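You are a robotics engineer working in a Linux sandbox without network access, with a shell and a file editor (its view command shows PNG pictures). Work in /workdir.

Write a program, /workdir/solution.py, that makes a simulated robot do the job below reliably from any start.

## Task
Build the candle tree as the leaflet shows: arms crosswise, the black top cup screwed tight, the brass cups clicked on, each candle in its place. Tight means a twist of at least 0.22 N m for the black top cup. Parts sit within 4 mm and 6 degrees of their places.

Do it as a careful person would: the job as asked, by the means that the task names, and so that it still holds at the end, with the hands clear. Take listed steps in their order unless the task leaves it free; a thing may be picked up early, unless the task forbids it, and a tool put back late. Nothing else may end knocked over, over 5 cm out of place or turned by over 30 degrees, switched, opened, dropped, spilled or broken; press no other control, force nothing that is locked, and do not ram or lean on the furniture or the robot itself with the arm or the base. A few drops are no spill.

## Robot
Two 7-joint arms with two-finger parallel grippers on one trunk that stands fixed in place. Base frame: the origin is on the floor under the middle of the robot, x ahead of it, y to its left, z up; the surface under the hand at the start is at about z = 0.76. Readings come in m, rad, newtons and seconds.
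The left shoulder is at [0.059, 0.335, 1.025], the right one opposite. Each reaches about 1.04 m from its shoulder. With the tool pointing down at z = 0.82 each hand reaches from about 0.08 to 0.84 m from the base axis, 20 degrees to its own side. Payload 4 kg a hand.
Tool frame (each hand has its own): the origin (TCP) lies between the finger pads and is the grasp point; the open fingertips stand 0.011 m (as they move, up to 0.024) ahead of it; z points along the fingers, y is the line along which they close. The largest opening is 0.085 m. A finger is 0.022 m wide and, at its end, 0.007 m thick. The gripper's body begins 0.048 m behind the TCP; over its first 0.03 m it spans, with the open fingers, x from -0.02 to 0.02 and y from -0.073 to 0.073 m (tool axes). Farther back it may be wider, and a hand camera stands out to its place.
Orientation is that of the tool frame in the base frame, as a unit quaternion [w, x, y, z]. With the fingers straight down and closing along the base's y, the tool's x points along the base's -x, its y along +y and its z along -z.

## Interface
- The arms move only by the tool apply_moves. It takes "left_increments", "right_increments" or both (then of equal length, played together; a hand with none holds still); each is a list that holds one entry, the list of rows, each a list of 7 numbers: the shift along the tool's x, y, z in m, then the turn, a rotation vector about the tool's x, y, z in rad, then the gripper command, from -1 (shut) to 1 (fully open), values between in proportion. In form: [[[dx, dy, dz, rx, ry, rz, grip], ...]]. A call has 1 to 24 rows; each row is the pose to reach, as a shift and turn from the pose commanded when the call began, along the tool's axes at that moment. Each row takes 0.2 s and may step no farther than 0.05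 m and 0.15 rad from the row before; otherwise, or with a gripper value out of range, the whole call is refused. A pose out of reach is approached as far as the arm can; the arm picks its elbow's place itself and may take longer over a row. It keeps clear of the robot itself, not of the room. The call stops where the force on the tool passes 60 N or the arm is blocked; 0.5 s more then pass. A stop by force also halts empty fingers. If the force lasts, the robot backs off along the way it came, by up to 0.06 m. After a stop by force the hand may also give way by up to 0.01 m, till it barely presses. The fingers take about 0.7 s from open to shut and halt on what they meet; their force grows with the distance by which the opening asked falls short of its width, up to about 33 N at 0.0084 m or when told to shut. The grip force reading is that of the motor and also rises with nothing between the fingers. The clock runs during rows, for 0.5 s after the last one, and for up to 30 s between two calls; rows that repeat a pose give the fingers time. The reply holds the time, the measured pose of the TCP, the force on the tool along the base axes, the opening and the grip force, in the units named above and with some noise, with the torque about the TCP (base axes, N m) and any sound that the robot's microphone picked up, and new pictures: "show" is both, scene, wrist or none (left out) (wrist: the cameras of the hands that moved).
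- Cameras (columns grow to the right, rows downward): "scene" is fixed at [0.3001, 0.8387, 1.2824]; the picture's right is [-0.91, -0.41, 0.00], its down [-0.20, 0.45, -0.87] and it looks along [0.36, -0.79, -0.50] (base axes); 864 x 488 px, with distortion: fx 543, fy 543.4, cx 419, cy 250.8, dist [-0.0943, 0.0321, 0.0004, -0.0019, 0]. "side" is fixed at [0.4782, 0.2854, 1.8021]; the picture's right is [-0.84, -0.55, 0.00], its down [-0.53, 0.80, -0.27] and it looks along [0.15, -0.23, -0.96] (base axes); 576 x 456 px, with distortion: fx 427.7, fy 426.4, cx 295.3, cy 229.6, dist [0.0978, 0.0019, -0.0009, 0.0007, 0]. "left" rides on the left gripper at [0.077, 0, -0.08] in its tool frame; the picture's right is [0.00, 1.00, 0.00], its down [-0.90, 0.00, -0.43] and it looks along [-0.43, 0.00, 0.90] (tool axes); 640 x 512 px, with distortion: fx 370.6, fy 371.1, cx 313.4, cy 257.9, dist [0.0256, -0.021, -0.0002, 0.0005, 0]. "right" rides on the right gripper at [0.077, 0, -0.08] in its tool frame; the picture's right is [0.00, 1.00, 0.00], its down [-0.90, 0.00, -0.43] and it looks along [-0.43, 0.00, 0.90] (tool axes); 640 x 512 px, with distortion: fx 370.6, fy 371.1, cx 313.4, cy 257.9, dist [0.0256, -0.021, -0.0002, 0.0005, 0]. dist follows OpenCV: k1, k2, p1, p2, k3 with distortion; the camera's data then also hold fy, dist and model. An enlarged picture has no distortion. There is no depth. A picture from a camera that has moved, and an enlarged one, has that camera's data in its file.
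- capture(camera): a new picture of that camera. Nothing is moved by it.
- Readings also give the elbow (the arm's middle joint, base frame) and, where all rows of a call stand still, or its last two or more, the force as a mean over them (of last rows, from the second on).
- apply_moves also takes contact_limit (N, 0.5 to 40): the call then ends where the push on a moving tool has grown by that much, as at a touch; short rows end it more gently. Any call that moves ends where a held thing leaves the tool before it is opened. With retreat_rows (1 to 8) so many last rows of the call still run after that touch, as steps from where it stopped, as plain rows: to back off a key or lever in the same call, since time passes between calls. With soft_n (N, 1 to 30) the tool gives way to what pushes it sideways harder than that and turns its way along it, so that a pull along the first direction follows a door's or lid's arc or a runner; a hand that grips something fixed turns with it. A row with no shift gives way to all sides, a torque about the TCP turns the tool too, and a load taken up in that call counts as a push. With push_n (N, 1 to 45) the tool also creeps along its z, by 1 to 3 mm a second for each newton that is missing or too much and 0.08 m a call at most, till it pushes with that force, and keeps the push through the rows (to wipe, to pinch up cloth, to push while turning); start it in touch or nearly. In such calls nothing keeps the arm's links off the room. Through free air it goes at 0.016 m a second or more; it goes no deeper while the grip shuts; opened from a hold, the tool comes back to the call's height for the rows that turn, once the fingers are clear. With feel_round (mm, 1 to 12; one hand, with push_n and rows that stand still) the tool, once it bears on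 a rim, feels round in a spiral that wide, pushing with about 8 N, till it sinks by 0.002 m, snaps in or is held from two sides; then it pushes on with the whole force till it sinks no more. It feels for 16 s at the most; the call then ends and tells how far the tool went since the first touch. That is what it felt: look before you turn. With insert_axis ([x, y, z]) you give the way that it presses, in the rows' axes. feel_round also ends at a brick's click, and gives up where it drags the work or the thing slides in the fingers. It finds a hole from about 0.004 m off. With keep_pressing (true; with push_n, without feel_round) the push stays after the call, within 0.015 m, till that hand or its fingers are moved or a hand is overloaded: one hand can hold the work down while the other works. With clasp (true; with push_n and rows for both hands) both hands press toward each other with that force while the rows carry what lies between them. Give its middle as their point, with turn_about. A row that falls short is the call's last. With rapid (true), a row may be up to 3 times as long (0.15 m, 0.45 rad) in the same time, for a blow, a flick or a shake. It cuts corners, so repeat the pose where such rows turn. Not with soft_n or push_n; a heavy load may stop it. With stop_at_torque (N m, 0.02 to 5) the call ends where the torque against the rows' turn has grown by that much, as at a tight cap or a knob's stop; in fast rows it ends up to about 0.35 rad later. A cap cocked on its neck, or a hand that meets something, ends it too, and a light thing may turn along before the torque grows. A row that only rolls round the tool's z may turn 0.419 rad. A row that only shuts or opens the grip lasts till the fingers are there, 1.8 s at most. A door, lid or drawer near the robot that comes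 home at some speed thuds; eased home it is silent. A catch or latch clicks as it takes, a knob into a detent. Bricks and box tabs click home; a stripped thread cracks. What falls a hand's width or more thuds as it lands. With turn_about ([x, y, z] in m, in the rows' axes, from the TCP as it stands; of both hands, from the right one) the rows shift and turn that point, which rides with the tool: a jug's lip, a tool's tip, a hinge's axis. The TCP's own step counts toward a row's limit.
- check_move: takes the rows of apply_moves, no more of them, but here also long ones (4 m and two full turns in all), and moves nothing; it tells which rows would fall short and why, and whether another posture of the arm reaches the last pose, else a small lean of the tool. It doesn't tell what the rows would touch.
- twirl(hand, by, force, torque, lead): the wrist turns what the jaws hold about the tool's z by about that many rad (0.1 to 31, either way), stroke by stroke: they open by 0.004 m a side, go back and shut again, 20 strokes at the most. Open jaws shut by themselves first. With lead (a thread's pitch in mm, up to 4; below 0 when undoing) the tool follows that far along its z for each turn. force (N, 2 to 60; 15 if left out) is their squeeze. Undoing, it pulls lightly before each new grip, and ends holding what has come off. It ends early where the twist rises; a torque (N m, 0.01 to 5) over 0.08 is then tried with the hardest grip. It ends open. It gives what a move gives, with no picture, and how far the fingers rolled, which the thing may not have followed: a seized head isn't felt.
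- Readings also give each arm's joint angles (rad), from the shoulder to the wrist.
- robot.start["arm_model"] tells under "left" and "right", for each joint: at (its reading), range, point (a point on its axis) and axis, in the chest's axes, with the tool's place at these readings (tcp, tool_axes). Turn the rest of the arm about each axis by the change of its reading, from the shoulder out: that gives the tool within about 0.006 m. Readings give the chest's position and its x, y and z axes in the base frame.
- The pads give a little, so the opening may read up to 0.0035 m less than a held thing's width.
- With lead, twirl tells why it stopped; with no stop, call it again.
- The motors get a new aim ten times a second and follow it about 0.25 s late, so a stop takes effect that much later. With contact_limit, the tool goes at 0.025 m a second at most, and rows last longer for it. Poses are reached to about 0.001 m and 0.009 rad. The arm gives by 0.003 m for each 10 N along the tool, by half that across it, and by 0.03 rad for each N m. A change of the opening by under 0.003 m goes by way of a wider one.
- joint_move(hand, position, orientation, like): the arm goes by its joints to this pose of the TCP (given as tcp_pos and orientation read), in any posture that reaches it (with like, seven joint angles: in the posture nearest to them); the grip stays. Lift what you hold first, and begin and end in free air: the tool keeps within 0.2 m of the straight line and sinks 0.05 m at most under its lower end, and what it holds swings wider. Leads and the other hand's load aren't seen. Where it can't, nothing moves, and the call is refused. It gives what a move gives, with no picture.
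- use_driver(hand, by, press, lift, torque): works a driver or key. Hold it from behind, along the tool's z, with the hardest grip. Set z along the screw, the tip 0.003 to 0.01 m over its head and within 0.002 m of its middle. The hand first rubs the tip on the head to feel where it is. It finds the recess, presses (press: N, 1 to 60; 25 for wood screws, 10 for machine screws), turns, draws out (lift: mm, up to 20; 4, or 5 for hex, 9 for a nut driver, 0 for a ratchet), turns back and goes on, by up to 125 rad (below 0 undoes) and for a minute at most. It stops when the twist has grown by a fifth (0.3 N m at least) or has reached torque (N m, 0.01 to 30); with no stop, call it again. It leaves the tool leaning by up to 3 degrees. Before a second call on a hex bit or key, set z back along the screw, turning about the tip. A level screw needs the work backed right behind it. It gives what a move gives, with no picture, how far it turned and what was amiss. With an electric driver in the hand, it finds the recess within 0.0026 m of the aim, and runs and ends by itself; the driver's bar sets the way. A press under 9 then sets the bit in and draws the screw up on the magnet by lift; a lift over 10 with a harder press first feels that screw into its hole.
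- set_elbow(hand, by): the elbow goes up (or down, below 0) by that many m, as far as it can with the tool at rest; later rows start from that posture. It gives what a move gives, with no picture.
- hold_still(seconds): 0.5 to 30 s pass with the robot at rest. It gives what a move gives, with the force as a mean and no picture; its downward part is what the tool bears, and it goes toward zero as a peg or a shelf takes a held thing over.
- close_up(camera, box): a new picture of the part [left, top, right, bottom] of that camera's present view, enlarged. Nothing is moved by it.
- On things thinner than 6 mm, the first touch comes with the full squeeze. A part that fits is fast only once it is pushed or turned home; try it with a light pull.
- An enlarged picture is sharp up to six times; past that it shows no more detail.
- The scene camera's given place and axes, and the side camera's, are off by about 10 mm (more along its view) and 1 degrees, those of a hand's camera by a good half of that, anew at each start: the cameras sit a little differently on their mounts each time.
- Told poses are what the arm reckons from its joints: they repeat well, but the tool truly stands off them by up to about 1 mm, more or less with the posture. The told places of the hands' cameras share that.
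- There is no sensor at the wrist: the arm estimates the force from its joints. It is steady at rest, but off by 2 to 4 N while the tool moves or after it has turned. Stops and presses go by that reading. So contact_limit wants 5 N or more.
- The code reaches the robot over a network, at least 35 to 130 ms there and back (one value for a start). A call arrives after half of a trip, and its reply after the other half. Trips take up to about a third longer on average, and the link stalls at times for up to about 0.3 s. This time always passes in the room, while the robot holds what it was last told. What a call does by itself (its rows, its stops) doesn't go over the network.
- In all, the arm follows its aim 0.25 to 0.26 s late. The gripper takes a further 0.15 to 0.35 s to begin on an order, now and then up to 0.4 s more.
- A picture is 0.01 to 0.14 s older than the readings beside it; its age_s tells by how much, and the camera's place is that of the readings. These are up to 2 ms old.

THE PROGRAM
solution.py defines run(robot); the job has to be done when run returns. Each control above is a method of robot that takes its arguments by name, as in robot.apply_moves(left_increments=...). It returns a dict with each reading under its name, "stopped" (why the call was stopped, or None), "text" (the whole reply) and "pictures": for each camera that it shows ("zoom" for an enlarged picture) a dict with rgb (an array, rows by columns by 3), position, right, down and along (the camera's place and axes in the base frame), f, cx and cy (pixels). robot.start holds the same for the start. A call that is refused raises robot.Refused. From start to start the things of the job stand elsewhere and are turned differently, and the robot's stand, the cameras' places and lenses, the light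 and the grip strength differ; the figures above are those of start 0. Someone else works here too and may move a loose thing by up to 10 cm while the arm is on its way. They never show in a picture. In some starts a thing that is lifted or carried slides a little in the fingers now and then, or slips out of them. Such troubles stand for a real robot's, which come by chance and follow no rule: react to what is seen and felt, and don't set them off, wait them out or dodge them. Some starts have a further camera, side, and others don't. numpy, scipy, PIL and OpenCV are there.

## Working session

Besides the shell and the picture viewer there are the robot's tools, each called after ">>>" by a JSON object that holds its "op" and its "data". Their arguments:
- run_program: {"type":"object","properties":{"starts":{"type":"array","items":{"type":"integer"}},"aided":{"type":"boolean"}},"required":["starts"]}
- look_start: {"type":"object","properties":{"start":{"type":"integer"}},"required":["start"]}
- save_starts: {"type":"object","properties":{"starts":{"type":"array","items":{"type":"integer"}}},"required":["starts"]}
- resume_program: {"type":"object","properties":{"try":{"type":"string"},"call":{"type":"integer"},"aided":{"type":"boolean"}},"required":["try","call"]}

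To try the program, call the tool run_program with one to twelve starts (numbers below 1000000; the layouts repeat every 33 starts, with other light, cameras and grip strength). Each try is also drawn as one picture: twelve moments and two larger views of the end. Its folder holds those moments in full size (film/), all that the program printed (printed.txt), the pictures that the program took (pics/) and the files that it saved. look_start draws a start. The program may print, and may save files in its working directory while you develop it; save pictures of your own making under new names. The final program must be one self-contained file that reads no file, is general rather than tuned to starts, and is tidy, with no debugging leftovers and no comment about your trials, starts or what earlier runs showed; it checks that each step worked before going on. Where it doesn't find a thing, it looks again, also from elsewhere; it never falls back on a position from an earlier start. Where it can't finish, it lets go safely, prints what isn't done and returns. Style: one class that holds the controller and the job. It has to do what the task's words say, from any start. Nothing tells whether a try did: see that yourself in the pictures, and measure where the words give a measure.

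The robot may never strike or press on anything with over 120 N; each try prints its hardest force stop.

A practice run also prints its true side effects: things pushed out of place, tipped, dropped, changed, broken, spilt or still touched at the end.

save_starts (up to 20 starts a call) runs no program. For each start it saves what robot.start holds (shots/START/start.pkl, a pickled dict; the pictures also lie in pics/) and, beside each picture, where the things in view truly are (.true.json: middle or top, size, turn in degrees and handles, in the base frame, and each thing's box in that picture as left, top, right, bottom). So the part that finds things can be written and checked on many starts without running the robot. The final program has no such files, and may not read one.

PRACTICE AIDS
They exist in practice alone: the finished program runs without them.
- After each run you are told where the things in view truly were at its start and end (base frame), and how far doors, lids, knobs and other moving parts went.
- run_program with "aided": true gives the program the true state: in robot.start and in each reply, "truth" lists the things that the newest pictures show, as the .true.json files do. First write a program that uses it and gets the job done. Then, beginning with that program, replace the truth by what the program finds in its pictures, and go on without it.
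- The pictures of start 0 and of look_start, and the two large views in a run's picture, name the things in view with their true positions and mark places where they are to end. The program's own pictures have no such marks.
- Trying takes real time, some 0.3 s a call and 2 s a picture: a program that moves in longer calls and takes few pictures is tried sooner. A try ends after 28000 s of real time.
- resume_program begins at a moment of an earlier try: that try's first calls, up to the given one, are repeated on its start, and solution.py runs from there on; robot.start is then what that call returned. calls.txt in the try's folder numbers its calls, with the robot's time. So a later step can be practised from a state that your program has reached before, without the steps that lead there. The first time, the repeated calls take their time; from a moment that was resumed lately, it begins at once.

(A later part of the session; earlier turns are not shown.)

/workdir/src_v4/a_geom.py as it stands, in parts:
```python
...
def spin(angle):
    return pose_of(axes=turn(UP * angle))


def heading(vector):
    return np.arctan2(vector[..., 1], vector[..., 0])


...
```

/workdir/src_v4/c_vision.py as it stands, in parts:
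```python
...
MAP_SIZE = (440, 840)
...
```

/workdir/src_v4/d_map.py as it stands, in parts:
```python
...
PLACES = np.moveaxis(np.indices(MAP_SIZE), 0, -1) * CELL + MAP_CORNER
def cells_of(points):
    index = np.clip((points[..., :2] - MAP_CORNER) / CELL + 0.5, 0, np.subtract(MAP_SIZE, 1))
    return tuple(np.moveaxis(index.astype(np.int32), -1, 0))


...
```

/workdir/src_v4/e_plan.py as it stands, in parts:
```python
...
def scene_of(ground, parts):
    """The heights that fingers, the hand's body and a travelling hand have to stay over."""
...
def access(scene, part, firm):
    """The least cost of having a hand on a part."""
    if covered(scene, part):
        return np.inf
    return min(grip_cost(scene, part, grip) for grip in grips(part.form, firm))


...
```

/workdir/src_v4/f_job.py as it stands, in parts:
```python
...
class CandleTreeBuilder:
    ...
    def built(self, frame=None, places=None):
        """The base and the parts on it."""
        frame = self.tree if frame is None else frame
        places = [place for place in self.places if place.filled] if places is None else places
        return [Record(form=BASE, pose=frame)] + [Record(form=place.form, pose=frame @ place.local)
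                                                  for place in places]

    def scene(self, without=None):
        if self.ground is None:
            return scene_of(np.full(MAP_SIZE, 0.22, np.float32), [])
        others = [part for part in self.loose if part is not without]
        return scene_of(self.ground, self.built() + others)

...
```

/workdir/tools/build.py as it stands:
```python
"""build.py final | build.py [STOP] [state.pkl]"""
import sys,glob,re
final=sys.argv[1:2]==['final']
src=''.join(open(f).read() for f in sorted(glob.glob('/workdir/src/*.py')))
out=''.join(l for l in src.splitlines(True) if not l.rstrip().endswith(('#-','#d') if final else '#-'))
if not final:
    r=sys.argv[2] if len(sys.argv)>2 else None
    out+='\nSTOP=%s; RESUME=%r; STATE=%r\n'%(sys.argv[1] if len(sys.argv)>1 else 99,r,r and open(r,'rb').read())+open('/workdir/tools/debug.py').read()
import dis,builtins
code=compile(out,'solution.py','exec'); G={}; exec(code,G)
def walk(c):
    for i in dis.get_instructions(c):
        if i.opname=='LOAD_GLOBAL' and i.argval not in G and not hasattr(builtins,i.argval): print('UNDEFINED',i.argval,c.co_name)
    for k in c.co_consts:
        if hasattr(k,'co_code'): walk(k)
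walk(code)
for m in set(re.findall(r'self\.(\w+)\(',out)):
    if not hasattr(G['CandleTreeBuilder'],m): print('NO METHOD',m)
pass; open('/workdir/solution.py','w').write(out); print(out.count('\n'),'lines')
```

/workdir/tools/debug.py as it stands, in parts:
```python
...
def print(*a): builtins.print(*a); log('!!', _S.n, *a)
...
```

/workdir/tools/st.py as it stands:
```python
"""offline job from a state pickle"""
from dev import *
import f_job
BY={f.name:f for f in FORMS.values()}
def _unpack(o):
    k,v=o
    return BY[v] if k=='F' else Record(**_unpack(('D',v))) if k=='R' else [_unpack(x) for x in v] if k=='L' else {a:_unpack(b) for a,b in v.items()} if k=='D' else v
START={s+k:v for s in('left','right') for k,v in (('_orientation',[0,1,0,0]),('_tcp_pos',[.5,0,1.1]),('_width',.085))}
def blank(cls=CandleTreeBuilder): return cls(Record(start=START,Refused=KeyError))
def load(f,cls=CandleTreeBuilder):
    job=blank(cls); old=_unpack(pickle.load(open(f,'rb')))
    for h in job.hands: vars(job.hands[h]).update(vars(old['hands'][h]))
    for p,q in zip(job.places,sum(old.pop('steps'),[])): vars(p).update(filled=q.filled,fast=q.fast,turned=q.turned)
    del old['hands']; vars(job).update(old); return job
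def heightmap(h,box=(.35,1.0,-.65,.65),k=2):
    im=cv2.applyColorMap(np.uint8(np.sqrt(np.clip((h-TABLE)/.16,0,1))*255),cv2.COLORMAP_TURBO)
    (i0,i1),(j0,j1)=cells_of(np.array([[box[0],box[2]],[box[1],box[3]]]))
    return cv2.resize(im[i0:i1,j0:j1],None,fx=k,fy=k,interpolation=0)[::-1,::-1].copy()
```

```bash
cd /workdir && cat src/e_plan.py
```

```text
from d_map import *  #-


# ---------------------------------------------------------------------------------------------
# Planning
# ---------------------------------------------------------------------------------------------

SHOULDERS = {"left": np.array([0.06, 0.335, 1.025]), "right": np.array([0.06, -0.335, 1.025])}
UPPER_ARM, FOREARM, WRIST_TO_TOOL = 0.4208, 0.3143, 0.3095
PLAIN_POSTURE = np.array([0, 0.3, 0, 1.6, 0, 0.8, 0])
WIDE_OPEN, HALF_PAD = 0.085, 0.011
PITCH, THREAD = 1.25 * MM / (2 * np.pi), 5 * MM
FULL_TURN = THREAD / PITCH
SPINS = np.array([spin(angle) for angle in np.arange(24) * np.pi / 12])
HAND_BOXES = [((-0.02, -0.04, -0.078), (0.02, 0.04, -0.048)),
              ((-0.036, -0.04, -0.165), (0.036, 0.04, -0.082)),
              ((-0.042, -0.042, -0.36), (0.042, 0.042, -0.165)),
              ((0.064, -0.013, -0.118), (0.099, 0.013, -0.082)),
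              ((0.036, -0.012, -0.13), (0.07, 0.012, -0.105)),
              ((-0.055, -0.017, -0.122), (-0.036, 0.017, -0.084)),
              ((0.036, -0.045, -0.165), (0.08, 0.045, -0.143))]


def facing(azimuth, tilt):
    """Tool axes with the camera on the side of an azimuth and the fingers tilted toward it."""
    return turn(UP * azimuth) @ turn((0, -tilt, 0)) @ np.diag([1.0, -1, -1])


def perch(eye, azimuth=0.0):
    """The tool pose that puts a hand's camera at a place, looking straight down."""
    return pose_of(eye, facing(azimuth, 0.448)) @ pose_of(-MOUNT[:3, 3])


def bearing(side, points):
    return heading(points - SHOULDERS[side])


def twist_of(side, tools):
    """How far the wrist is rolled from having its camera on the side away from the shoulder."""
    ahead = np.arctan2(tools[..., 1, 0] + tools[..., 0, 1], tools[..., 0, 0] - tools[..., 1, 1])
    return wrapped(ahead - bearing(side, tools[..., :3, 3]))


def strain(side, tools):
    """How awkward tool poses, and the way straight up from them, are for an arm."""
    pointing, twist = tools[..., :3, 2], np.abs(twist_of(side, tools))
    cost = np.where((twist > 2.6) | (pointing[..., 2] > -0.28), np.inf, 0.15 * twist ** 2)
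    for height in (tools[..., 2, 3], np.maximum(tools[..., 2, 3] + 0.05, TABLE + 0.17)):
        wrist = tools[..., :3, 3] + UP * (height - tools[..., 2, 3])[..., None]
        reach = wrist - WRIST_TO_TOOL * pointing - SHOULDERS[side]
        far, along = norm(reach), unit(reach)
        inner = np.clip((FOREARM ** 2 + far ** 2 - UPPER_ARM ** 2) / (2 * FOREARM * far), -1, 1)
        upward = unit(UP - along * along[..., 2:]) * np.sqrt(1 - inner ** 2)[..., None]
        bend = np.arccos(np.clip(((along * inner[..., None] - upward) * pointing).sum(-1), -1, 1))
        cost = (cost + np.interp(far, (0.27, 0.36, 0.68, 0.728), (1, 0, 0, 1), np.inf, np.inf)
                + np.interp(bend, (0, 0.4, 1.6, 1.92), (0.4, 0, 0, 1), right=np.inf))
    return cost


def box_skin(boxes, step):
    skins = []
    for low, high in boxes:
        counts = np.int32(np.ceil(np.subtract(high, low) / step)) + 1
        grid = np.stack(np.meshgrid(*map(np.linspace, low, high, counts)), -1).reshape(-1, 3)
        skins.append(grid[((grid == low) | (grid == high)).any(1)])
    return np.vstack(skins)


@cache
def hand_skin(opening, width):
    """Points on the fingers as they shut from an opening to a width, and on the rest of a hand."""
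    *finger, knuckle = finger_boxes(opening)
    finger = box_skin(finger, 0.0056) + UP * (fingertip(width) - fingertip(opening))
    knuckle = box_skin([knuckle], 0.014)
    slant = opening / 2 + 0.85 * (fingertip(opening) - 0.012 - knuckle[:, 2])
    knuckle[:, 1] = np.minimum(knuckle[:, 1], slant)
    return (np.r_[finger, finger * (1, -1, 1)],
            np.r_[knuckle, knuckle * (1, -1, 1), box_skin(HAND_BOXES, 0.016)])


def scene_of(ground, parts):
    """The heights that fingers, the hand's body and a travelling hand have to stay over."""
    heights = with_parts(ground, parts) + np.float32(TABLE)
    spread = {radius: grown(heights, radius) for radius in (1, 2, 4, 7, 11)}
    return Record(heights=heights, travel=spread[11] + 0.022,
                  fingers=np.dstack([spread[radius] + 0.001 for radius in (1, 2, 4, 7)]),
                  body=np.dstack([spread[radius] + 0.0015 * radius for radius in (4, 7, 11)]))


def crowding(scene, tools, grip):
    """How near tool poses come to other things; infinite where they touch."""
    cost = np.zeros(len(tools))
    checks = zip(hand_skin(grip.gape, grip.width), (scene.fingers, scene.body),
                 ((np.inf, 3, 1, 0.3), (np.inf, 1.5, 0.4)))
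    for points, heights, fines in checks:
        for index in np.flatnonzero(np.isfinite(cost)):
            at = placed(tools[index], points)
            cost[index] += np.where((heights[cells_of(at)] > at[:, 2:]).any(0), fines, 0).max()
    return cost


def grips(form, firm):
    """Ways to hold a part: the tool's pose in the part's frame, and what speaks against it.

    Each is given by the tool's tilt from the part's axis, the height of the pads' lowest corner
    and their offset from the axis (mm). Only firm ones will do for fitting the part.
    """
    def grip(tilt, low, offset, cost, width=form.width, gape=None, azimuth=0.0):
        axes = facing(azimuth, tilt)
        touch = offset * MM, 0, low * MM + HALF_PAD * np.abs(axes[2]).sum()
        return Record(pose=pose_of(touch - axes[:, 2] * (fingertip(width) - HALF_PAD), axes),
                      width=width, gape=gape or max(width + 0.013, 2 * form.radius + 0.008),
                      cost=cost)

    tilts = [0.3, 0.55, 0.78, 1, 1.25] + ([] if firm else [1.57, 1.85, 2.15, 2.4])
    tilts = [0] + tilts + [-tilt for tilt in tilts]
    if form.sort == "arm":
        span = form.span / MM
        offsets = np.linspace(18 - span, span - 18, 7)
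        found = [grip(tilt, low, offset, abs(tilt - 0.55) + 0.6 * (low - 2) + 0.015 * abs(offset))
                 for tilt, low, offset in product(tilts, (2, 3.5), offsets) if abs(tilt) < 1.1]
        if not firm:
            found += [grip(tilt, 11.5, stud, 1.5 + abs(tilt - 0.3), 0.006, 0.02, side * np.pi / 2)
                      for tilt, stud, side in product(tilts, (span, -span), range(4))
                      if abs(tilt) < 0.8]
        return found
    lows = {"bead": (2.5, 5), "cup": (14.5,), "candle": (32, 42, 23)}[form.sort]
    found = []
    for tilt, (rank, low), shy in product(tilts, enumerate((10, 4) if form.reversible else lows),
                                          (0, 4.5, 8)):
        cost = abs(tilt - 0.6)
        if form.sort == "candle":
            cost = np.interp(tilt, (-1.25, 0, 0.3, 0.55, 1, 2.4), (1.5, 0.1, 0, 1.2, 0.6, 1))
        if tilt or not shy:
            found.append(grip(tilt, low, -shy * np.sign(tilt), cost + 0.2 * rank + 0.12 * shy))
    if form.sort == "candle" and not firm:
        for tilt, low, depth, roll in product(tilts, (22, 8), (6, 3.5), (0, 0.09, -0.09)):
            shy = HALF_PAD / MM * (abs(np.sin(tilt)) + abs(np.cos(tilt))) - depth
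            if abs(tilt) > 0.7:
                found.append(grip(tilt, low, -shy * np.sign(tilt), 5 - 0.5 * depth - 0.02 * low,
                                  gape=form.width + 0.006))
                found[-1].pose = spin(roll) @ found[-1].pose
    elif not firm and not form.reversible:
        low, width = (22.5, form.stem) if form.sort == "cup" else (12, form.width)
        for tilt in tilts[:6]:
            found.append(grip(tilt, low, 0, 1 + abs(tilt - 0.6), width))
            found[-1].pose = upturned(form) @ found[-1].pose
    return found


def upturned(form):
    return turned(np.eye(4), (np.pi, 0, 0), form.middle)


def symmetries(form):
    """The turns of a part that leave it as it looks."""
    if form.sort == "arm":
        return SPINS[::12]
    return np.r_[SPINS, upturned(form) @ SPINS] if form.reversible else SPINS


def rated(scene, tools, grip):
    """For each arm the cost of each tool pose."""
    strains = np.array([strain(side, tools) for side in SHOULDERS])
    within_reach = np.isfinite(strains).any(0)
    strains[:, within_reach] += crowding(scene, tools[within_reach], grip)
    return strains


def covered(scene, part):
    points = placed(part.pose, part.form.skin)
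    return np.mean(scene.heights[cells_of(points)] > points[:, 2].max() + 0.005) > 0.03


def grip_cost(scene, part, grip):
    return grip.cost + rated(scene, part.pose @ symmetries(part.form) @ grip.pose, grip).min()


def usable_grips(scene, part, firm):
    return [grip for grip in grips(part.form, firm) if grip_cost(scene, part, grip) < np.inf]


def access(scene, part, firm):
    """The least cost of having a hand on a part."""
    if covered(scene, part):
        return np.inf
    return min(grip_cost(scene, part, grip) for grip in grips(part.form, firm))


def transfers(scene, part, goals, holds, sweep=0):
    """Ways to take a part and set it down in one of some poses, best first.

    With sweep, the hand must be free to go on through so many of the poses before that one.
    """
    found = []
    for grip in [] if covered(scene, part) else holds:
        picks, puts = part.pose @ symmetries(part.form) @ grip.pose, goals @ grip.pose
        at_pick = rated(scene, picks, grip)
        if np.isfinite(at_pick).any():
            for side, taking, setting in zip(SHOULDERS, at_pick, rated(scene, puts, grip)):
                setting = np.max([np.roll(setting, back) for back in range(sweep + 1)], 0)
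                rolls = np.abs(twist_of(side, picks)[:, None] - twist_of(side, puts))
                total = grip.cost + taking[:, None] + setting + 0.1 * rolls
                pick, put = np.unravel_index(total.argmin(), total.shape)
                found.append(Record(cost=total[pick, put], side=side, part=part, grip=grip,
                                    pick=picks[pick], goal=goals[put]))
    return sorted((each for each in found if each.cost < np.inf), key=lambda each: each.cost)


def best_stroke(scene, form, seat):
    """Cost, arm, grip, first azimuth and angle of the longest easy turn of a cup on the tree."""
    found = []
    for grip in grips(form, True):
        costs = rated(scene, pose_of(seat) @ SPINS @ grip.pose, grip)
        for (side, cost), first in product(zip(SHOULDERS, costs), range(len(SPINS))):
            worst = np.maximum.accumulate(cost[first - np.arange(17)])
            found += [(grip.cost + worst[count] + 12 / count, side, grip, first, count)
                      for count in range(1, len(worst))]
    cost, side, grip, first, count = min(found, key=lambda each: each[0])
    return cost, side, grip, first * np.pi / 12, count * np.pi / 12


def best_roll(scene, part):
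    """How shut fingers, drawn across its top, roll a lying part toward where there is room."""
    def room(direction):
        return min(step for step in range(50) if step == 49 or np.any(
            scene.heights[cells_of(skin + (step + 3) * MM * direction)] > skin[:, 2] + 4 * MM))

    skin, across = placed(part.pose, part.form.skin), unit(np.cross(part.pose[:3, 2], UP))
    shift = 0.028 * max(across, -across, key=room)
    top = np.r_[middle_of(part)[:2], skin[:, 2].max() - 4 * MM]
    grip = Record(width=0.0, gape=0.0)
    tools = np.vstack([pose_of(top) @ SPINS @ pose_of(axes=facing(0, tilt))
                       @ pose_of((HALF_PAD * np.sign(tilt), 0, -fingertip(0)))
                       for tilt in (0, 0.3, 0.55, 0.78)])
    costs = (rated(scene, tools, grip) + rated(scene, shifted(tools, shift), grip)
             + 6 * np.abs(tools[:, :3, 2] @ across))
    side, index = np.unravel_index(costs.argmin(), costs.shape)
    if costs.min() == np.inf or room(unit(shift)) < 15:
        return None
    return Record(side=list(SHOULDERS)[side], grip=grip, press=tools[index], shift=shift)


def displacement(before, after):
    """The least movement that takes a part from one of its poses to another."""
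    axis = 0 if before.form.sort == "arm" else 2
    one, other = before.pose[:3, axis], after.pose[:3, axis]
    tilt = turned(np.eye(4), swing(one, other * np.sign(one @ other)), middle_of(before))
    return shifted(tilt, middle_of(after) - middle_of(before))


def raised(scene, tool, points, least=0.0):
    """A tool pose, lifted till the points that ride with it are clear of everything."""
    at = placed(tool, points)
    return shifted(tool, UP * max(least, (scene.travel[cells_of(at)] - at[:, 2]).max()))


def route(scene, side, start, end, points):
    """Poses that lead up, over everything in the way, and down again."""
    def tip_of(tool):
        return swing(-UP, tool[:3, 2])

    way = []
    for share in np.linspace(0, 1, 29):
        position, tip, twist = ((1 - share) * one + share * other for one, other in (
            (start[:3, 3], end[:3, 3]), (tip_of(start), tip_of(end)),
            (twist_of(side, start), twist_of(side, end))))
        tool = pose_of(position, turn(tip) @ facing(bearing(side, position) + twist, 0))
        way.append(raised(scene, tool, points))
    needs = np.array([tool[2, 3] for tool in way])
    needs = np.array([needs[max(k - 3, 0):k + 4].max() for k in range(0, len(way), 4)])
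    arch = np.minimum(np.maximum.accumulate(needs), np.maximum.accumulate(needs[::-1])[::-1])
    way = [shifted(tool, UP * (height - tool[2, 3])) for tool, height in zip(way[::4], arch)]
    return way + [end]


def free_spots(scene, area, part, centre):
    """Yields level places with room all round, apart from the tree; those near a part first."""
    uneven = grown(scene.heights, 1) - shrunk(scene.heights, 1) > 0.002
    room, airy = (CELL * cv2.distanceTransform(np.uint8(~mask), cv2.DIST_L2, 5)
                  for mask in (uneven, scene.heights > TABLE + 0.02))
    away = norm(PLACES - middle_of(part)[:2])
    merit = (np.minimum(room, part.form.reach + 0.02) + np.minimum(airy, 0.1) - 0.08 * away
             - 0.3 * np.maximum(PLACES[..., 0] - 0.6, 0))
    merit[~area | (np.minimum(room, airy) < 0.022) | (norm(PLACES - centre[:2]) < 0.17)] = -1
    while merit.max() > -1:
        cell = np.unravel_index(merit.argmax(), MAP_SIZE)
        yield np.r_[PLACES[cell], scene.heights[cell]]
        merit[norm(PLACES - PLACES[cell]) < 0.07] = -1


def resting_poses(scene, form, spot, lying):
    """Poses in which a part stands on a level place, or lies on it crosswise to the robot."""
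    poses = pose_of(spot) @ SPINS
    if lying:
        tipped = [pose_of(spot, turn((side * form.tips[-1], 0, 0))) @ pose_of(-form.middle)
                  for side in (1, -1)]
        sunk = spot[2] - underside(Record(form=form, pose=tipped[0]))
        poses = np.vstack([shifted(pose, UP * sunk) @ SPINS for pose in tipped])
    under = [cells_of(placed(pose, form.edges[::5, :3])) for pose in poses]
    return poses[[scene.fingers[cells][:, 2].max() - scene.heights[cells].min() < 0.003
                  for cells in under]]


def done(place):
    return place.filled and place.fast


def places_on_tree():
    """The leaflet's steps: for each part its pose on the base and how far it sinks into place."""
    def place(form, x, y, z, depth, angle=0.0):
        return Record(form=form, local=pose_of(np.array([x, y, z]) * MM) @ spin(angle),
                      depth=depth * MM, filled=False, fast=form.sort != "cup", turned=0.0,
                      setbacks=0)

    studs = [(98, 0, 62), (-98, 0, 62), (0, 60, 108), (0, -60, 108)]
    return [[place(GREEN_BEAD, 0, 0, 22, 120)],
            [place(LONG_ARM, 0, 0, 52, 90)],
            [place(RED_BEAD, 0, 0, 62, 80)],
            [place(SHORT_ARM, 0, 0, 98, 44, np.pi / 2)],
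            [place(WHITE_BEAD, 0, 0, 108, 34)],
            [place(TOP_CUP, 0, 0, 134, 8)],
            [place(BRASS_CUP, *stud, 8) for stud in studs],
            [place(GREEN_CANDLE if x else WHITE_CANDLE, x, y, z + 12, 18) for x, y, z in studs]
            + [place(RED_CANDLE, 0, 0, 146, 18)]]
```

```bash
cd /workdir && cp solution.py final_v1.py && cat tools/debug.py && cat tools/cups2.py && cat src/d_map.py && cat src/b_parts.py && python tools/build.py 6
```

```text
# ======================= development only =======================
import os, sys, pickle, time, builtins, traceback
np.set_printoptions(precision=3, suppress=True, linewidth=200)
_LOG = open('log.txt', 'w'); _S = Record(n=0, t=0, truth=[], job=None, cups=0, real={}, t0=time.time())
FORMS = {f.name: f for f in (BASE, GREEN_BEAD, RED_BEAD, WHITE_BEAD, LONG_ARM, SHORT_ARM, TOP_CUP, BRASS_CUP, GREEN_CANDLE, WHITE_CANDLE, RED_CANDLE)}
def log(*a): builtins.print(*[round(float(x), 3) if isinstance(x, float) else x for x in a], file=_LOG); _LOG.flush()
def print(*a): builtins.print(*a); log('!!', _S.n, *a)
def mm(v): return '[' + ' '.join('%.1f' % (x * 1e3) for x in v) + ']'
class _Robot:
    def __init__(s, r): s.r = r; s.start = r.start; s.Refused = r.Refused
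    def __getattr__(s, name):
        def f(**k):
            _S.n += 1
            t0 = time.time()
            try: r = getattr(s.r, name)(**k); _S.real[name] = _S.real.get(name, 0) + time.time() - t0
            except s.Refused as e: log('   #%d' % _S.n, name, 'REFUSED', e); raise
            if name in ('capture', 'close_up'): _S.truth = r.get('truth') or []
            elif name == 'check_move':
                if 'short' in r['text']: log('   #%d check' % _S.n, r['text'][:170])
            else:
                h = k.get('hand') or ('left' if 'left_increments' in k else 'right'); _S.t = r['t']
                ex = [l[:260] for l in r['text'].split('\n') if not l.startswith(('t:', 'left_', 'right_', 'chest')) and 'allow a turn' not in l]
                who = [x.name for x in traceback.extract_stack() if x.name not in ('go', 'f', 'g')][-1]
                log('      #%d %.0fs %s %s' % (_S.n, r['t'], h[0], who), len(k.get(h + '_increments', [[]])[0]), mm(r[h + '_tcp_pos']), 'F', np.array(r[h + '_contact_force']), 'Tz', r[h + '_torque'][2], 'w%.1f' % (r[h + '_width'] * 1e3),
                    *(['q', np.round(r[h + '_joint angles'], 1)] if who in ('travel', 'park') else []), *ex)
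                _S.truth = r.get('truth') or []
                
            return r
        return f
def _overlay(v, parts):
    im = np.uint8(np.clip(v.levels[0], 0, 255))[..., ::-1].copy(); im[(grown(v.clear, 1) > v.clear)] = (255, 255, 0)
    for (form, pose), c in zip(parts, ((0, 255, 255), (255, 0, 255))):
        for u in project(v, outline(form, pose, v.pose[:3, 3])[0])[::3 if c[1] else 1]:
            if np.abs(u).max() < 2000: cv2.circle(im, (int(u[0] * 16), int(u[1] * 16)), 20, c, -1, cv2.LINE_AA, 4)
    return im
def _true(form, pose):
    w = form.name.split(); c = placed(pose, (BASE if form.sort == 'base' else form).middle)
    T = [t for t in _S.truth if ('base' in t['name'] if form.sort == 'base' else w[0] in t['name'] and t['name'].endswith(w[-1]))]
    if not T: return ''
    t = min(T, key=lambda t: norm(c - t['centre']))
    return 'err %s tilt %.0f/%s' % (mm(c - t['centre']), np.degrees(lean(pose)), t['tilt']) + (' dyaw %.1f' % wrapped(np.degrees(heading(pose[:3, 0])) - t['yaw'], 90) if form.sort in ('arm', 'base') else '')
def truths(*words):
    return ' '.join('%s %s y%s t%s;' % (t['name'].split()[0], mm(t['centre']).replace('.0', ''), t['yaw'], t['tilt']) for t in _S.truth if any(w in t['name'] for w in words) and t['centre'][2] > .82)
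def note(who, pose, r, *views):
    form = r.form; W = views[0].tool if who == 'look_in_hand' else np.eye(4)
    log('   #%d fit %s %s q%.2f' % (_S.n, who, form.name, r.quality), 'moved', mm(middle_of(r) - placed(pose, form.middle)), np.degrees(turn_of(r.pose @ inverse(pose))).round(1), _true(form, W @ r.pose))
    cv2.imwrite('f%04d_%s.jpg' % (_S.n, who), np.hstack([_overlay(v, [(form, pose), (form, r.pose)]) for v in views]))
_fit, _refit = fit, refit
def fit(form, pose, views, *a, **k):
    r = _fit(form, pose, views, *a, **k); f = sys._getframe(1)
    if f.f_code.co_name == 'examine': note('examine', pose, r, *views)
    return r
def refit(part, view, spread):
    r = _refit(part, view, spread)
    if sys._getframe(1).f_code.co_name == 'sight': note('sight', part.pose, r, view)
    return r
def _pack(o):
    if isinstance(o, Record): return ('F', o.name) if hasattr(o, 'solids') else ('R', {k: _pack(v) for k, v in vars(o).items()})
    if isinstance(o, list): return ('L', [_pack(x) for x in o])
    if isinstance(o, dict): return ('D', {k: _pack(v) for k, v in o.items()})
    return ('V', o)
def _unpack(o):
    k, v = o
    return FORMS[v] if k == 'F' else Record(**_unpack(('D', v))) if k == 'R' else [_unpack(x) for x in v] if k == 'L' else {a: _unpack(b) for a, b in v.items()} if k == 'D' else v
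def _wrap(name, before=None, after=None):
    f = getattr(CandleTreeBuilder, name, None)
    if not f: return
    def g(s, *a, **k):
        if before: before(s, *a)
        r = f(s, *a, **k)
        if after: after(s, r, *a)
        return r
    setattr(CandleTreeBuilder, name, g)
def _save(s, *a):
    pickle.dump(_pack({k: v for k, v in vars(s).items() if k not in ('robot', 'reading', 'places')}), open('state%04d.pkl' % _S.n, 'wb'))
    n = sum(done(p) for p in s.places); log('== #%d %.0fs real %.0fs filled %d' % (_S.n, _S.t, time.time() - _S.t0, n))
    _S.cups = n >= 6
    if n >= STOP: raise KeyboardInterrupt
_wrap('advance', _save); _wrap('inspect', _save)
_wrap('take', lambda s, w: log(' take', w.part.form.name, mm(middle_of(w.part)), 'lean %.0f' % np.degrees(lean(w.part.pose)), w.side, 'cost %.1f' % w.cost, 'tilt %.2f' % np.arctan2(w.grip.pose[0, 2], -w.grip.pose[2, 2]), mm(w.grip.pose[:3, 3]), 'twist %.1f>%.1f' % (twist_of(w.side, w.pick), twist_of(w.side, w.goal @ w.grip.pose)), 'to', mm(w.goal[:3, 3])))
_wrap('survey', None, lambda s, r, *a: log(' survey', [round(float(h.mount_trust), 2) for h in s.hands.values()], *['%s %s %.0f r%.2f;' % (p.form.name, np.round(middle_of(p), 3), np.degrees(lean(p.pose)), getattr(p, 'rank', 0)) for p in s.loose]))
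_wrap('measure_post', None, lambda s, r: log(' post', mm(s.tree[:3, 3]), np.degrees(heading(s.tree[:3, 0])), _true(BASE, s.tree)))
_wrap('slide_on', None, lambda s, r, h, p, seat, again: log(' slide_on', p.form.name, r, mm(s.tool(h)[:3, 3] - seat[:3, 3])))
_wrap('click_on', None, lambda s, r, h: log(' click_on', r))
def run(robot):
    robot = _Robot(robot)
    try:
        if RESUME:
            _S.n = int(RESUME[-8:-4])
            if 'left_tcp_pos' not in robot.start: robot.start = robot.hold_still(seconds=0.5)
            job = CandleTreeBuilder(robot); old = _unpack(pickle.loads(STATE))
            for h in job.hands: vars(job.hands[h]).update(vars(old['hands'][h]))
            for p, q in zip(job.places, sum(old.pop('steps'), [])): vars(p).update(filled=q.filled, fast=getattr(q, 'fast', q.filled or p.fast), turned=getattr(q, 'turned', 0))
            del old['hands']; vars(job).update(old); job.build()
        else: CandleTreeBuilder(robot).build()
    except KeyboardInterrupt: pass
    except Exception: log(traceback.format_exc()); raise
    if _S.truth or 'truth' in robot.start:
        robot.capture(camera='scene'); log('TRUTH', truths('cup', 'candle', 'arm', 'bead'))
    log('END #%d %.0fs real %.0fs cpu %.0fs' % (_S.n, _S.t, time.time() - _S.t0, time.process_time()), {k: int(v) for k, v in _S.real.items()})
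_wrap('roll_out', None, lambda s, r, p: log(' roll_out', p.form.name, r))
import sys,glob,re
for p in sys.argv[2:]:
  for f in sorted(glob.glob('/workdir/runs/%s*/log.txt'%p)):
    for blk in open(f).read().split('\n take ')[1:]:
        if not blk.startswith('brass') or 'click_on' not in blk: continue
        blk=blk.split('\n==')[0]; s=re.findall(r'fit sight brass.*tilt (\d+)/(\d+)',blk)[-1]
        if int(s[1])>=int(sys.argv[1]):
            print('##',f.split('/')[-2],blk.split('\n')[0])
            for l in blk[blk.index('slide_on'):].split('\n'):
                if 'cover' not in l: print('  ',re.sub(r' +',' ',re.sub(r' Tz \S+| \d+s ',' ',l))[:130])
from c_vision import *  #-


# ---------------------------------------------------------------------------------------------
# The map of heights
# ---------------------------------------------------------------------------------------------

MAT = 0.009
PLACES = np.moveaxis(np.indices(MAP_SIZE), 0, -1) * CELL + MAP_CORNER


def cells_of(points):
    index = np.clip((points[..., :2] - MAP_CORNER) / CELL + 0.5, 0, np.subtract(MAP_SIZE, 1))
    return tuple(np.moveaxis(index.astype(np.int32), -1, 0))


def with_parts(ground, parts):
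    heights = np.zeros_like(ground)
    for part in parts:
        points = placed(part.pose, part.form.skin)
        np.maximum.at(heights, cells_of(points), points[:, 2] - TABLE)
    return np.maximum(ground, shrunk(grown(heights, 1), 1))


def at_rest(part):
    """A part's pose with the noise taken out of a level attitude and of its height."""
    form, middle = part.form, middle_of(part)
    if form.sort == "arm":
        yaw, pitch, roll = Rotation.from_matrix(part.pose[:3, :3]).as_euler("ZYX")
        angles = yaw, pitch * (abs(pitch) > 0.025), roll * (abs(roll) > 0.13)
    else:
        axis = part.pose[:3, 2] * (-1 if form.reversible and lean(part.pose) > np.pi / 2 else 1)
        tip = np.arccos(np.clip(axis[2], -1, 1))
        off_level = wrapped(tip, np.pi if form.sort == "cup" else np.pi / 2)
        angles = heading(axis), tip - off_level * (abs(off_level) < 0.003 / form.reach), 0
    pose = pose_of(middle, Rotation.from_euler("ZYX", angles).as_matrix()) @ pose_of(-form.middle)
    floating = underside(Record(form=form, pose=pose)) - TABLE
    if floating > 0.004:
        floating = (floating - MAT) * (abs(floating - MAT) < 0.002)
    return shifted(pose, -UP * floating)


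def ground_of(views, parts):
    """Heights over the table of all that isn't a part, and the area that surely is table.

    Mats, rails and the rack are told by their colours. The strip behind the mats, where the
    leaflet stands, counts as a steep slope.
    """
    masks = []
    for view in views:
        table, mat, beech = (tinted(colour, view, view.levels[0])
                             for colour in ("table", "mat", "beech"))
        hidden = grown(shadow_of(parts, view), 2)
        beech = shrunk(grown(grown(shrunk(beech > hidden, 1), 1), 12), 12)
        other = grown(shrunk(view.clear > (table | mat | grown(hidden | beech, 4)), 4), 4)
        masks.append(np.dstack([view.clear, mat, beech, other]) * (view.clear > hidden)[..., None])

    def shares(height):
        votes = sum(from_above(view, mask, height) for view, mask in zip(views, masks))
        return np.moveaxis(votes[..., 1:] / np.maximum(votes[..., :1], 1), -1, 0)

    ground, mats = np.zeros(MAP_SIZE, np.float32), []
    mat, beech, other = shares(MAT)
    ground[grown(shrunk(other > 0.7, 4), 5) > 0] = 0.035
    taken = np.uint8(with_parts(0 * ground, parts) > 0)
    blue = grown(shrunk(mat + beech > 0.5, 5), 5)
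    blue |= shrunk(grown(blue, 16), 16) & grown(taken, 5)
    for contour in cv2.findContours(blue, cv2.RETR_EXTERNAL, cv2.CHAIN_APPROX_SIMPLE)[0]:
        patch = cv2.fillPoly(np.zeros_like(blue), [contour], 1) > 0
        if mat[patch].sum() * CELL ** 2 > 0.02:
            mats.append(np.int32(np.round(cv2.boxPoints(cv2.minAreaRect(contour)))))
        ground[patch] = 0.02
    cv2.fillPoly(ground, mats, MAT)
    ground[(shares(0.017)[1] > 0.55) & (shrunk(ground, 3) > 0)] = 0.017
    ground[grown(shrunk(shares(0.029)[1] > 0.55, 4), 4) > 0] = 0.029
    boxes = mats or [cv2.findNonZero(taken)[:, 0]]
    rows, columns = np.indices(MAP_SIZE)
    front, back = max(box[:, 1].min() for box in boxes), min(box[:, 1].max() for box in boxes)
    beside = np.abs(columns - np.clip(columns, *np.sort(np.vstack(boxes)[:, 0])[[0, -1]]))
    ground[(rows < front) & (ground > MAT)] = 0
    behind = (rows - back) * CELL - 0.08
    for part in parts:
        ahead, aside = np.moveaxis(PLACES - middle_of(part)[:2], -1, 0)
        behind = np.minimum(behind, ahead + 0.25 * np.abs(aside) - part.form.radius - 0.028)
    slope = np.float32(np.minimum(1.8 * behind, 0.28))
    return np.maximum(ground, slope), (rows > front + 20) & (rows < back) & (beside < 70)
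from a_geom import *  #-


def bead(outside, rings, **facts):
    top = outside[-1][1]
    bore = [(6.3, top / 2), (6.3, 2), (7.8, 0)]
    profile = bore + outside + [(radius, top - level) for radius, level in bore[::-1]]
    creases = [index for ring in rings for index in (ring, len(profile) - 1 - ring)]
    return shape(solid(profile, creases), sort="bead", **facts)


def cup(outside, **facts):
    profile = [(0, 0), *outside, (14, 12), (14, 30), (12.1, 30), (10.6, 27), (10.6, 12), (0, 12)]
    return shape(solid(profile, (4, 6, 7)), sort="cup", width=28 * MM, stem=2 * outside[0][0] * MM,
                 **facts)


def candle(colour):
    profile = [(0, 0), (9, 0), (10.2, 2), (10.2, 66), (8.1, 71.5), (2.4, 76.3), (0, 76.3)]
    return shape(solid(profile, facets=10), sort="candle", colour=colour, radius=10.2 * MM,
                 width=20.4 * MM, name=colour + " candle")


def arm(span, name):
    bar = solid([(0, 0), (7.2, 0), (7.2, 10), (0, 10)], (2,), (span + 6.6, 6.6), facets=5)
    hole = solid([(1, 10), (0, 10), (0, 0)], (1,), (4.35, 4.35), facets=1, weight=2, hollow=True)
    studs = [solid([(0, 10), (3, 10), (3, 18), (0, 18)], (2,), at=(x, 0), facets=5, weight=3)
             for x in (-span, span)]
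    return shape(bar, hole, *studs, sort="arm", colour="walnut", radius=14 * MM, width=28 * MM,
                 span=span * MM, name=name)


BASE = shape(solid([(0, 0), (70, 0), (70, 9.3), (68.6, 10.5), (12, 22), (0, 22)], facets=24),
             solid([(0, 24), (0, 124)], core=(4, 4), facets=1),
             solid([(3.6, 140.5), (3.05, 142), (0, 142)], (1,), facets=6),
             sort="base", colour="slate", radius=70 * MM, width=8 * MM, name="base")
POST = shape(*BASE.solids[1:], sort="base", radius=20 * MM, name="post")
GREEN_BEAD = bead([(18.3, 0), (19.9, 3.2), (20, 13), (12, 30)], (1, 2, 3), colour="green",
                  radius=20 * MM, width=40 * MM, name="green bead", tips=(0.4, 2, np.pi / 2))
RED_BEAD = bead([(11, 0), (17, 6), (19.5, 13), (19.5, 23), (17, 30), (11, 36)], (1, 2, 3),
                colour="red", radius=19.5 * MM, width=39 * MM, name="red bead", reversible=True)
WHITE_BEAD = bead([(11.5, 0), (13, 2), (13, 24), (11.5, 26)], (1, 2), colour="white",
                  radius=13 * MM, width=26 * MM, name="white bead", reversible=True)
LONG_ARM, SHORT_ARM = arm(98, "long arm"), arm(60, "short arm")
TOP_CUP = cup([(9, 0), (9, 9.5), (15.2, 9.5), (17.5, 12)], colour="black", radius=17.5 * MM,
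              name="black top cup", tips=(1, 1.77))
BRASS_CUP = cup([(8.5, 0), (8.5, 9.5), (18.5, 9.5), (21, 12)], colour="brass", radius=21 * MM,
                name="brass cup", tips=(0.77, 1.95))
GREEN_CANDLE, WHITE_CANDLE, RED_CANDLE = candle("green"), candle("white"), candle("red")


def fingertip(opening):
    """How far the fingertips stand ahead of the TCP."""
    return np.interp(opening, (0, 0.03, 0.04, 0.055, 0.07, 0.085),
                     (0.0243, 0.0235, 0.0224, 0.02, 0.0163, 0.0111))


def finger_boxes(opening):
    """Pad, finger and knuckle of the finger on the tool's +y side, as pairs of corners."""
    inner, tip = opening / 2, fingertip(opening)
    knuckle = 0.062 + 0.13 * opening
    return [((-0.011, inner, tip - 0.038), (0.011, inner + 0.007, tip)),
            ((-0.008, inner + 0.007, tip - 0.038), (0.008, inner + 0.013, tip - 0.005)),
            ((-0.014, inner + 0.002, tip - 0.06), (0.014, inner + 0.032, tip - 0.038)),
            ((-0.02, 0.0, -0.095), (0.02, knuckle, tip - 0.058))]


def corners(low, high):
    return np.stack(np.meshgrid(*zip(low, high)), -1).reshape(-1, 3)
1944 lines
```

>>> {"op": "run_program", "data": {"starts": [199], "aided": true}}

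```text
start 199: the program ran to its end; ended at 651 s after 415 calls; force stops 0; side effects: none; picture: runs/038_start199/film.png
truly, at the start (base frame, m): candle tree base middle [0.747, 0.014, 0.831], turned -86.0 degrees; wide green bead middle [0.565, 0.071, 0.775], turned 124.0 degrees; round red bead middle [0.681, 0.13, 0.778], turned -71.0 degrees; slim white bead middle [0.537, 0.261, 0.772], turned 88.0 degrees; long wooden arm middle [0.735, 0.437, 0.775], turned 82.0 degrees; short wooden arm middle [0.684, 0.266, 0.784], turned -17.0 degrees; green taper candle middle [0.601, -0.227, 0.807], turned 7.0 degrees; green taper candle middle [0.684, -0.217, 0.807], turned 92.0 degrees; white taper candle middle [0.764, -0.263, 0.807], turned -146.0 degrees; white taper candle middle [0.667, -0.258, 0.807], turned -111.0 degrees; red taper candle middle [0.745, -0.213, 0.807], turned 25.0 degrees; black top cup middle [0.615, -0.058, 0.775], turned 163.0 degrees; brass candle cup middle [0.58, -0.148, 0.784], turned 96.0 degrees; brass candle cup middle [0.555, -0.32, 0.775], turned -52.0 degrees; brass candle cup middle [0.681, -0.122, 0.775], turned 37.0 degrees; brass candle cup middle [0.72, -0.336, 0.784], turned -74.0 degrees
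truly, at the end (base frame, m): candle tree base middle [0.744, 0.013, 0.831], turned -95.0 degrees; wide green bead middle [0.744, 0.013, 0.797], turned 107.0 degrees; round red bead middle [0.744, 0.013, 0.84], turned -94.0 degrees; slim white bead middle [0.744, 0.013, 0.881], turned -171.0 degrees; long wooden arm middle [0.744, 0.012, 0.821], turned -96.0 degrees; short wooden arm middle [0.743, 0.012, 0.867], turned -6.0 degrees; green taper candle middle [0.601, -0.227, 0.807], turned 7.0 degrees; green taper candle middle [0.684, -0.217, 0.807], turned 92.0 degrees; white taper candle middle [0.764, -0.263, 0.807], turned -146.0 degrees; white taper candle middle [0.667, -0.258, 0.807], turned -111.0 degrees; red taper candle middle [0.745, -0.213, 0.807], turned 25.0 degrees; black top cup middle [0.744, 0.013, 0.909], turned 113.0 degrees; brass candle cup middle [0.58, -0.148, 0.784], turned 96.0 degrees; brass candle cup middle [0.555, -0.32, 0.775], turned -52.0 degrees; brass candle cup middle [0.681, -0.122, 0.775], turned 37.0 degrees; brass candle cup middle [0.72, -0.336, 0.784], turned -74.0 degrees
```

```bash
cd /workdir && ls runs/038_start199/*.pkl && grep -n "post\|survey\|take \|!!" runs/038_start199/log.txt | cut -c1-250 && cat tools/dry.py && cat tools/exp.py
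```

```text
runs/038_start199/state0037.pkl
runs/038_start199/state0056.pkl
runs/038_start199/state0065.pkl
runs/038_start199/state0085.pkl
runs/038_start199/state0104.pkl
runs/038_start199/state0110.pkl
runs/038_start199/state0133.pkl
runs/038_start199/state0142.pkl
runs/038_start199/state0163.pkl
runs/038_start199/state0186.pkl
runs/038_start199/state0414.pkl
23: post [745.8 14.4 760.0] 93.983 err [-1.2 0.4 0.0] tilt 0/0 dyaw -0.0
24: survey [0.92, 0.93] green bead [0.565 0.071 0.775] 0 r0.59; long arm [0.736 0.438 0.774] 3 r0.78; red bead [0.682 0.131 0.778] 0 r0.80; short arm [0.685 0.267 0.784] 4 r0.78; white bead [0.538 0.261 0.773] 90 r0.70; black top cup [ 0.614 -0.058  
26: take green bead [565.4 71.4 775.0] lean 0 right cost 0.4 tilt 1.00 [-9.6 0.0 23.9] twist 0.3>0.4 to [745.8 14.4 782.0]
30:      #41 107s r take 4 [558.8 63.5 784.7] F [ 0.1  0.3 -0.6] Tz -0.07 w53.3
58: take long arm [735.6 438.0 774.8] lean 3 left cost 1.1 tilt 1.00 [-10.6 0.0 24.0] twist 1.3>-1.1 to [746.0 15.1 812.1]
62:      #69 159s l take 3 [734.2 428.4 791.4] F [ 0.8  1.1 -1.2] Tz 0.23 w41.1
83: take red bead [681.8 130.6 778.0] lean 0 left cost 0.4 tilt 1.00 [-9.7 0.0 31.4] twist -0.2>-0.3 to [747.6 13.9 822.0]
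87:      #89 194s l take 4 [673.3 135.0 791.9] F [-0.2 -0.1 -1.5] Tz 0.06 w52.0
112: take short arm [684.6 267.4 783.5] lean 4 left cost 0.3 tilt 0.55 [-6.6 0.0 27.8] twist -0.2>0.5 to [748.0 14.2 857.7]
116:      #114 233s l take 3 [679.1 268.1 803.6] F [-1.4  0.8 -0.1] Tz 0.04 w40.8
148: take white bead [536.5 261.3 773.0] lean 90 right cost 2.1 tilt 0.78 [-13.4 0.0 34.5] twist 2.2>-0.4 to [747.4 14.1 868.3]
153:      #147 288s r take 4 [514.4 261.9 787.3] F [0.8 0.4 0.2] Tz -0.06 w39.5
174: take black top cup [613.9 -57.8 775.0] lean 0 right cost 0.3 tilt 0.55 [-6.6 0.0 40.3] twist 0.7>0.7 to [746.7 14.6 893.0]
178:      #167 320s r take 3 [611.5 -63.4 801.4] F [-0.1 -0.6  0.8] Tz 0.03 w42.9
"""dry.py [layouts | state pickles]: the job's planning alone; TURN=rad the base is dragged, JIT=seed moves a part"""
from st import *
from multiprocessing import Pool
def sn(f): return f.name[0]+f.name[1]+f.name.split()[-1][:2]
TURN=float(os.environ.get('TURN',0))
class Dry(CandleTreeBuilder):
    def examine(s,p): p.sure=True
    def choose(s,ways): return min(ways,key=lambda w:w.cost) if ways else None
    def take(s,w): s.w=w; s.loose=[p for p in s.loose if p is not w.part]
    def set_down(s,h,goal):
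        w=s.w; p=Record(form=w.part.form,pose=goal,sure=True); p.pose=at_rest(p); s.loose.append(p)
        s.out.append('[%s %.0f>%.0f %.1f %.2f,%.2f]'%(sn(p.form),np.degrees(lean(w.part.pose)),np.degrees(lean(goal)),w.cost,*goal[:2,3]))
    def mount(s,w,pl):
        s.take(w); pl.filled=True; pl.fast=pl.form is not TOP_CUP
        s.out.append('%s %s%.1f/%+.0f'%(sn(pl.form),w.side[0],w.cost,10*np.arcsin(w.grip.pose[0,2]))+'!'*int(w.cost>6))
    def fasten(s,pl):
        sc=scene_of(s.ground,s.built(places=[o for o in s.places if o.filled and o is not pl])+s.loose)
        side,g,az,an=best_stroke(sc,pl.form,(s.tree@pl.local)[:3,3]); s.out.append('stroke %.1f'%an+'!'*int(an<1.5)); pl.fast=True; s.tree=s.tree@spin(-TURN)
    def enlist(s,side): s.out.append('[ROLL]'); return s.hands[side]
    travel=settle=go=rise=lambda *a,**k:True
def world(n):
    j=blank(Dry); j.ground,j.area,P=pickle.load(open(f'/workdir/world/{n}.pkl','rb')); P=[Record(form=BY[n],pose=p,sure=True) for n,p in P]
    for p in P: p.pose=at_rest(p)
    base=P.pop(0); j.loose=P; yaw=np.radians([t for t in truth(n) if 'base' in t['name']][0]['yaw'])
    j.tree=min([pose_of((*base.pose[:2,3],TABLE))@spin(yaw+a) for a in (0,np.pi/2)],key=j.awkwardness); return j
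def play(j,tag,brief):
    j.out=[]; t0=time.time()
    while pl:=j.next_place():
        try: j.advance(pl)
        except Trouble as e:
            j.out.append('**%s STUCK**'%sn(pl.form)); pl.filled=pl.fast=True; cv2.imwrite('/workdir/v/stuck_%s.png'%tag.replace('/','_'),heightmap(j.scene().heights,k=1))
    if not all(map(done,j.places)): j.out.append('**GAVE UP**')
    return '%s %s: '%(tag,j.tree[:2,3].round(2))+' '.join(o for o in j.out if not brief or any(c in o for c in '![*'))+' %.0fs'%(time.time()-t0)
def one(a): return play(world(int(a)) if a.isdigit() else load(a,Dry),a,len(sys.argv)==1)
if __name__=='__main__':
    os.system('rm -f /workdir/v/stuck*')
    for r in Pool(2).imap(one,sys.argv[1:] or map(str,range(33))): print(r,flush=True)
"""exp.py state.pkl experiment.py : debug build whose carry_on is replaced"""
import sys,subprocess
subprocess.run(['python','/workdir/tools/build.py','99',sys.argv[1]])
open('/workdir/solution.py','a').write('\n'+open(sys.argv[2]).read()+'\nCandleTreeBuilder.build = experiment\n')
```

```bash
cd /workdir/tools && cat st.py && cat > t1.py <<'E'
from st import *
j=load('/workdir/runs/038_start199/state0414.pkl')
print(j.tree[:3,3], np.degrees(heading(j.tree[:3,0])))
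cv2.imwrite('/workdir/v/h.png',heightmap(j.scene().heights,k=2))
col=cells_of(j.tree[:3,3])[1]
print([(round(PLACES[r,col,0],3),round(float(j.ground[r,col]),3)) for r in range(0,MAP_SIZE[0],8) if PLACES[r,col,0]>.78])
t0=j.tree
for a in np.radians([-15,-10,-5,0,3,5,10,15,90,95,100]):
    fr=t0@spin(a)
    *rest,cups,candles=j.steps
    sc=scene_of(j.ground,j.built(fr,sum(rest,[])))
    print(round(np.degrees(a)),[round(float(access(sc,c,True)),1) for c in j.built(fr,cups)[1:]], end=' ')
    sc=scene_of(j.ground*0,j.built(fr,sum(rest,[])))
    print([round(float(access(sc,c,True)),1) for c in j.built(fr,cups)[1:]], end=' ')
    sc=scene_of(j.ground,j.built(fr,sum(rest,[])+cups))
    print([round(float(access(sc,c,True)),1) for c in j.built(fr,candles)[1:]])
E
python t1.py
```

```text
"""offline job from a state pickle"""
from dev import *
import f_job
BY={f.name:f for f in FORMS.values()}
def _unpack(o):
    k,v=o
    return BY[v] if k=='F' else Record(**_unpack(('D',v))) if k=='R' else [_unpack(x) for x in v] if k=='L' else {a:_unpack(b) for a,b in v.items()} if k=='D' else v
START={s+k:v for s in('left','right') for k,v in (('_orientation',[0,1,0,0]),('_tcp_pos',[.5,0,1.1]),('_width',.085))}
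def blank(cls=CandleTreeBuilder): return cls(Record(start=START,Refused=KeyError))
def load(f,cls=CandleTreeBuilder):
    job=blank(cls); old=_unpack(pickle.load(open(f,'rb')))
    for h in job.hands: vars(job.hands[h]).update(vars(old['hands'][h]))
    for p,q in zip(job.places,sum(old.pop('steps'),[])): vars(p).update(filled=q.filled,fast=q.fast,turned=q.turned)
    del old['hands']; vars(job).update(old); return job
def heightmap(h,box=(.35,1.0,-.65,.65),k=2):
    im=cv2.applyColorMap(np.uint8(np.sqrt(np.clip((h-TABLE)/.16,0,1))*255),cv2.COLORMAP_TURBO)
    (i0,i1),(j0,j1)=cells_of(np.array([[box[0],box[2]],[box[1],box[3]]]))
    return cv2.resize(im[i0:i1,j0:j1],None,fx=k,fy=k,interpolation=0)[::-1,::-1].copy()
[0.744 0.013 0.759] 84.61780638302052
[(np.float64(0.792), 0.0), (np.float64(0.808), 0.0), (np.float64(0.824), 0.0), (np.float64(0.84), 0.0), (np.float64(0.856), 0.0), (np.float64(0.872), 0.0), (np.float64(0.888), 0.0), (np.float64(0.904), 0.011), (np.float64(0.92), 0.04), (np.float64(0.936), 0.068), (np.float64(0.952), 0.097), (np.float64(0.968), 0.126), (np.float64(0.984), 0.155), (np.float64(1.0), 0.184), (np.float64(1.016), 0.212), (np.float64(1.032), 0.241), (np.float64(1.048), 0.27), (np.float64(1.064), 0.28)]
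-15 [0.1, 0.1, 0.1, 3.7] [0.1, 0.1, 0.1, 3.7] [0.4, 0.0, 0.0, 0.7, 0.6]
-10 [0.1, 0.1, 0.1, 3.8] [0.1, 0.1, 0.1, 3.8] [0.1, 0.0, 0.0, 0.8, 0.6]
-5 [0.1, 0.1, 0.1, 4.2] [0.1, 0.1, 0.1, 4.2] [0.0, 0.0, 0.0, 0.8, 0.6]
0 [0.1, 0.1, 0.1, 5.3] [0.1, 0.1, 0.1, 5.3] [0.0, 0.0, 0.0, 0.8, 0.6]
3 [0.1, 0.1, 0.1, inf] [0.1, 0.1, 0.1, inf] [0.0, 0.0, 0.0, 0.8, 0.6]
5 [0.1, 0.1, 0.1, inf] [0.1, 0.1, 0.1, inf] [0.0, 0.0, 0.0, 0.8, 0.6]
10 [0.1, 0.1, 0.1, 5.5] [0.1, 0.1, 0.1, 5.5] [0.0, 0.0, 0.0, 0.8, 0.6]
15 [0.1, 0.1, 0.1, 4.3] [0.1, 0.1, 0.1, 4.3] [0.0, 0.1, 0.0, 0.8, 0.6]
90 [0.1, inf, 0.1, 0.1] [0.1, inf, 0.1, 0.1] [0.0, 2.3, 0.2, 0.3, 0.6]
95 [0.1, inf, 0.1, 0.1] [0.1, inf, 0.1, 0.1] [0.0, 2.2, 0.6, 0.2, 0.6]
100 [0.1, inf, 0.1, 0.1] [0.1, inf, 0.1, 0.1] [0.0, 2.1, 0.6, 0.1, 0.6]
```

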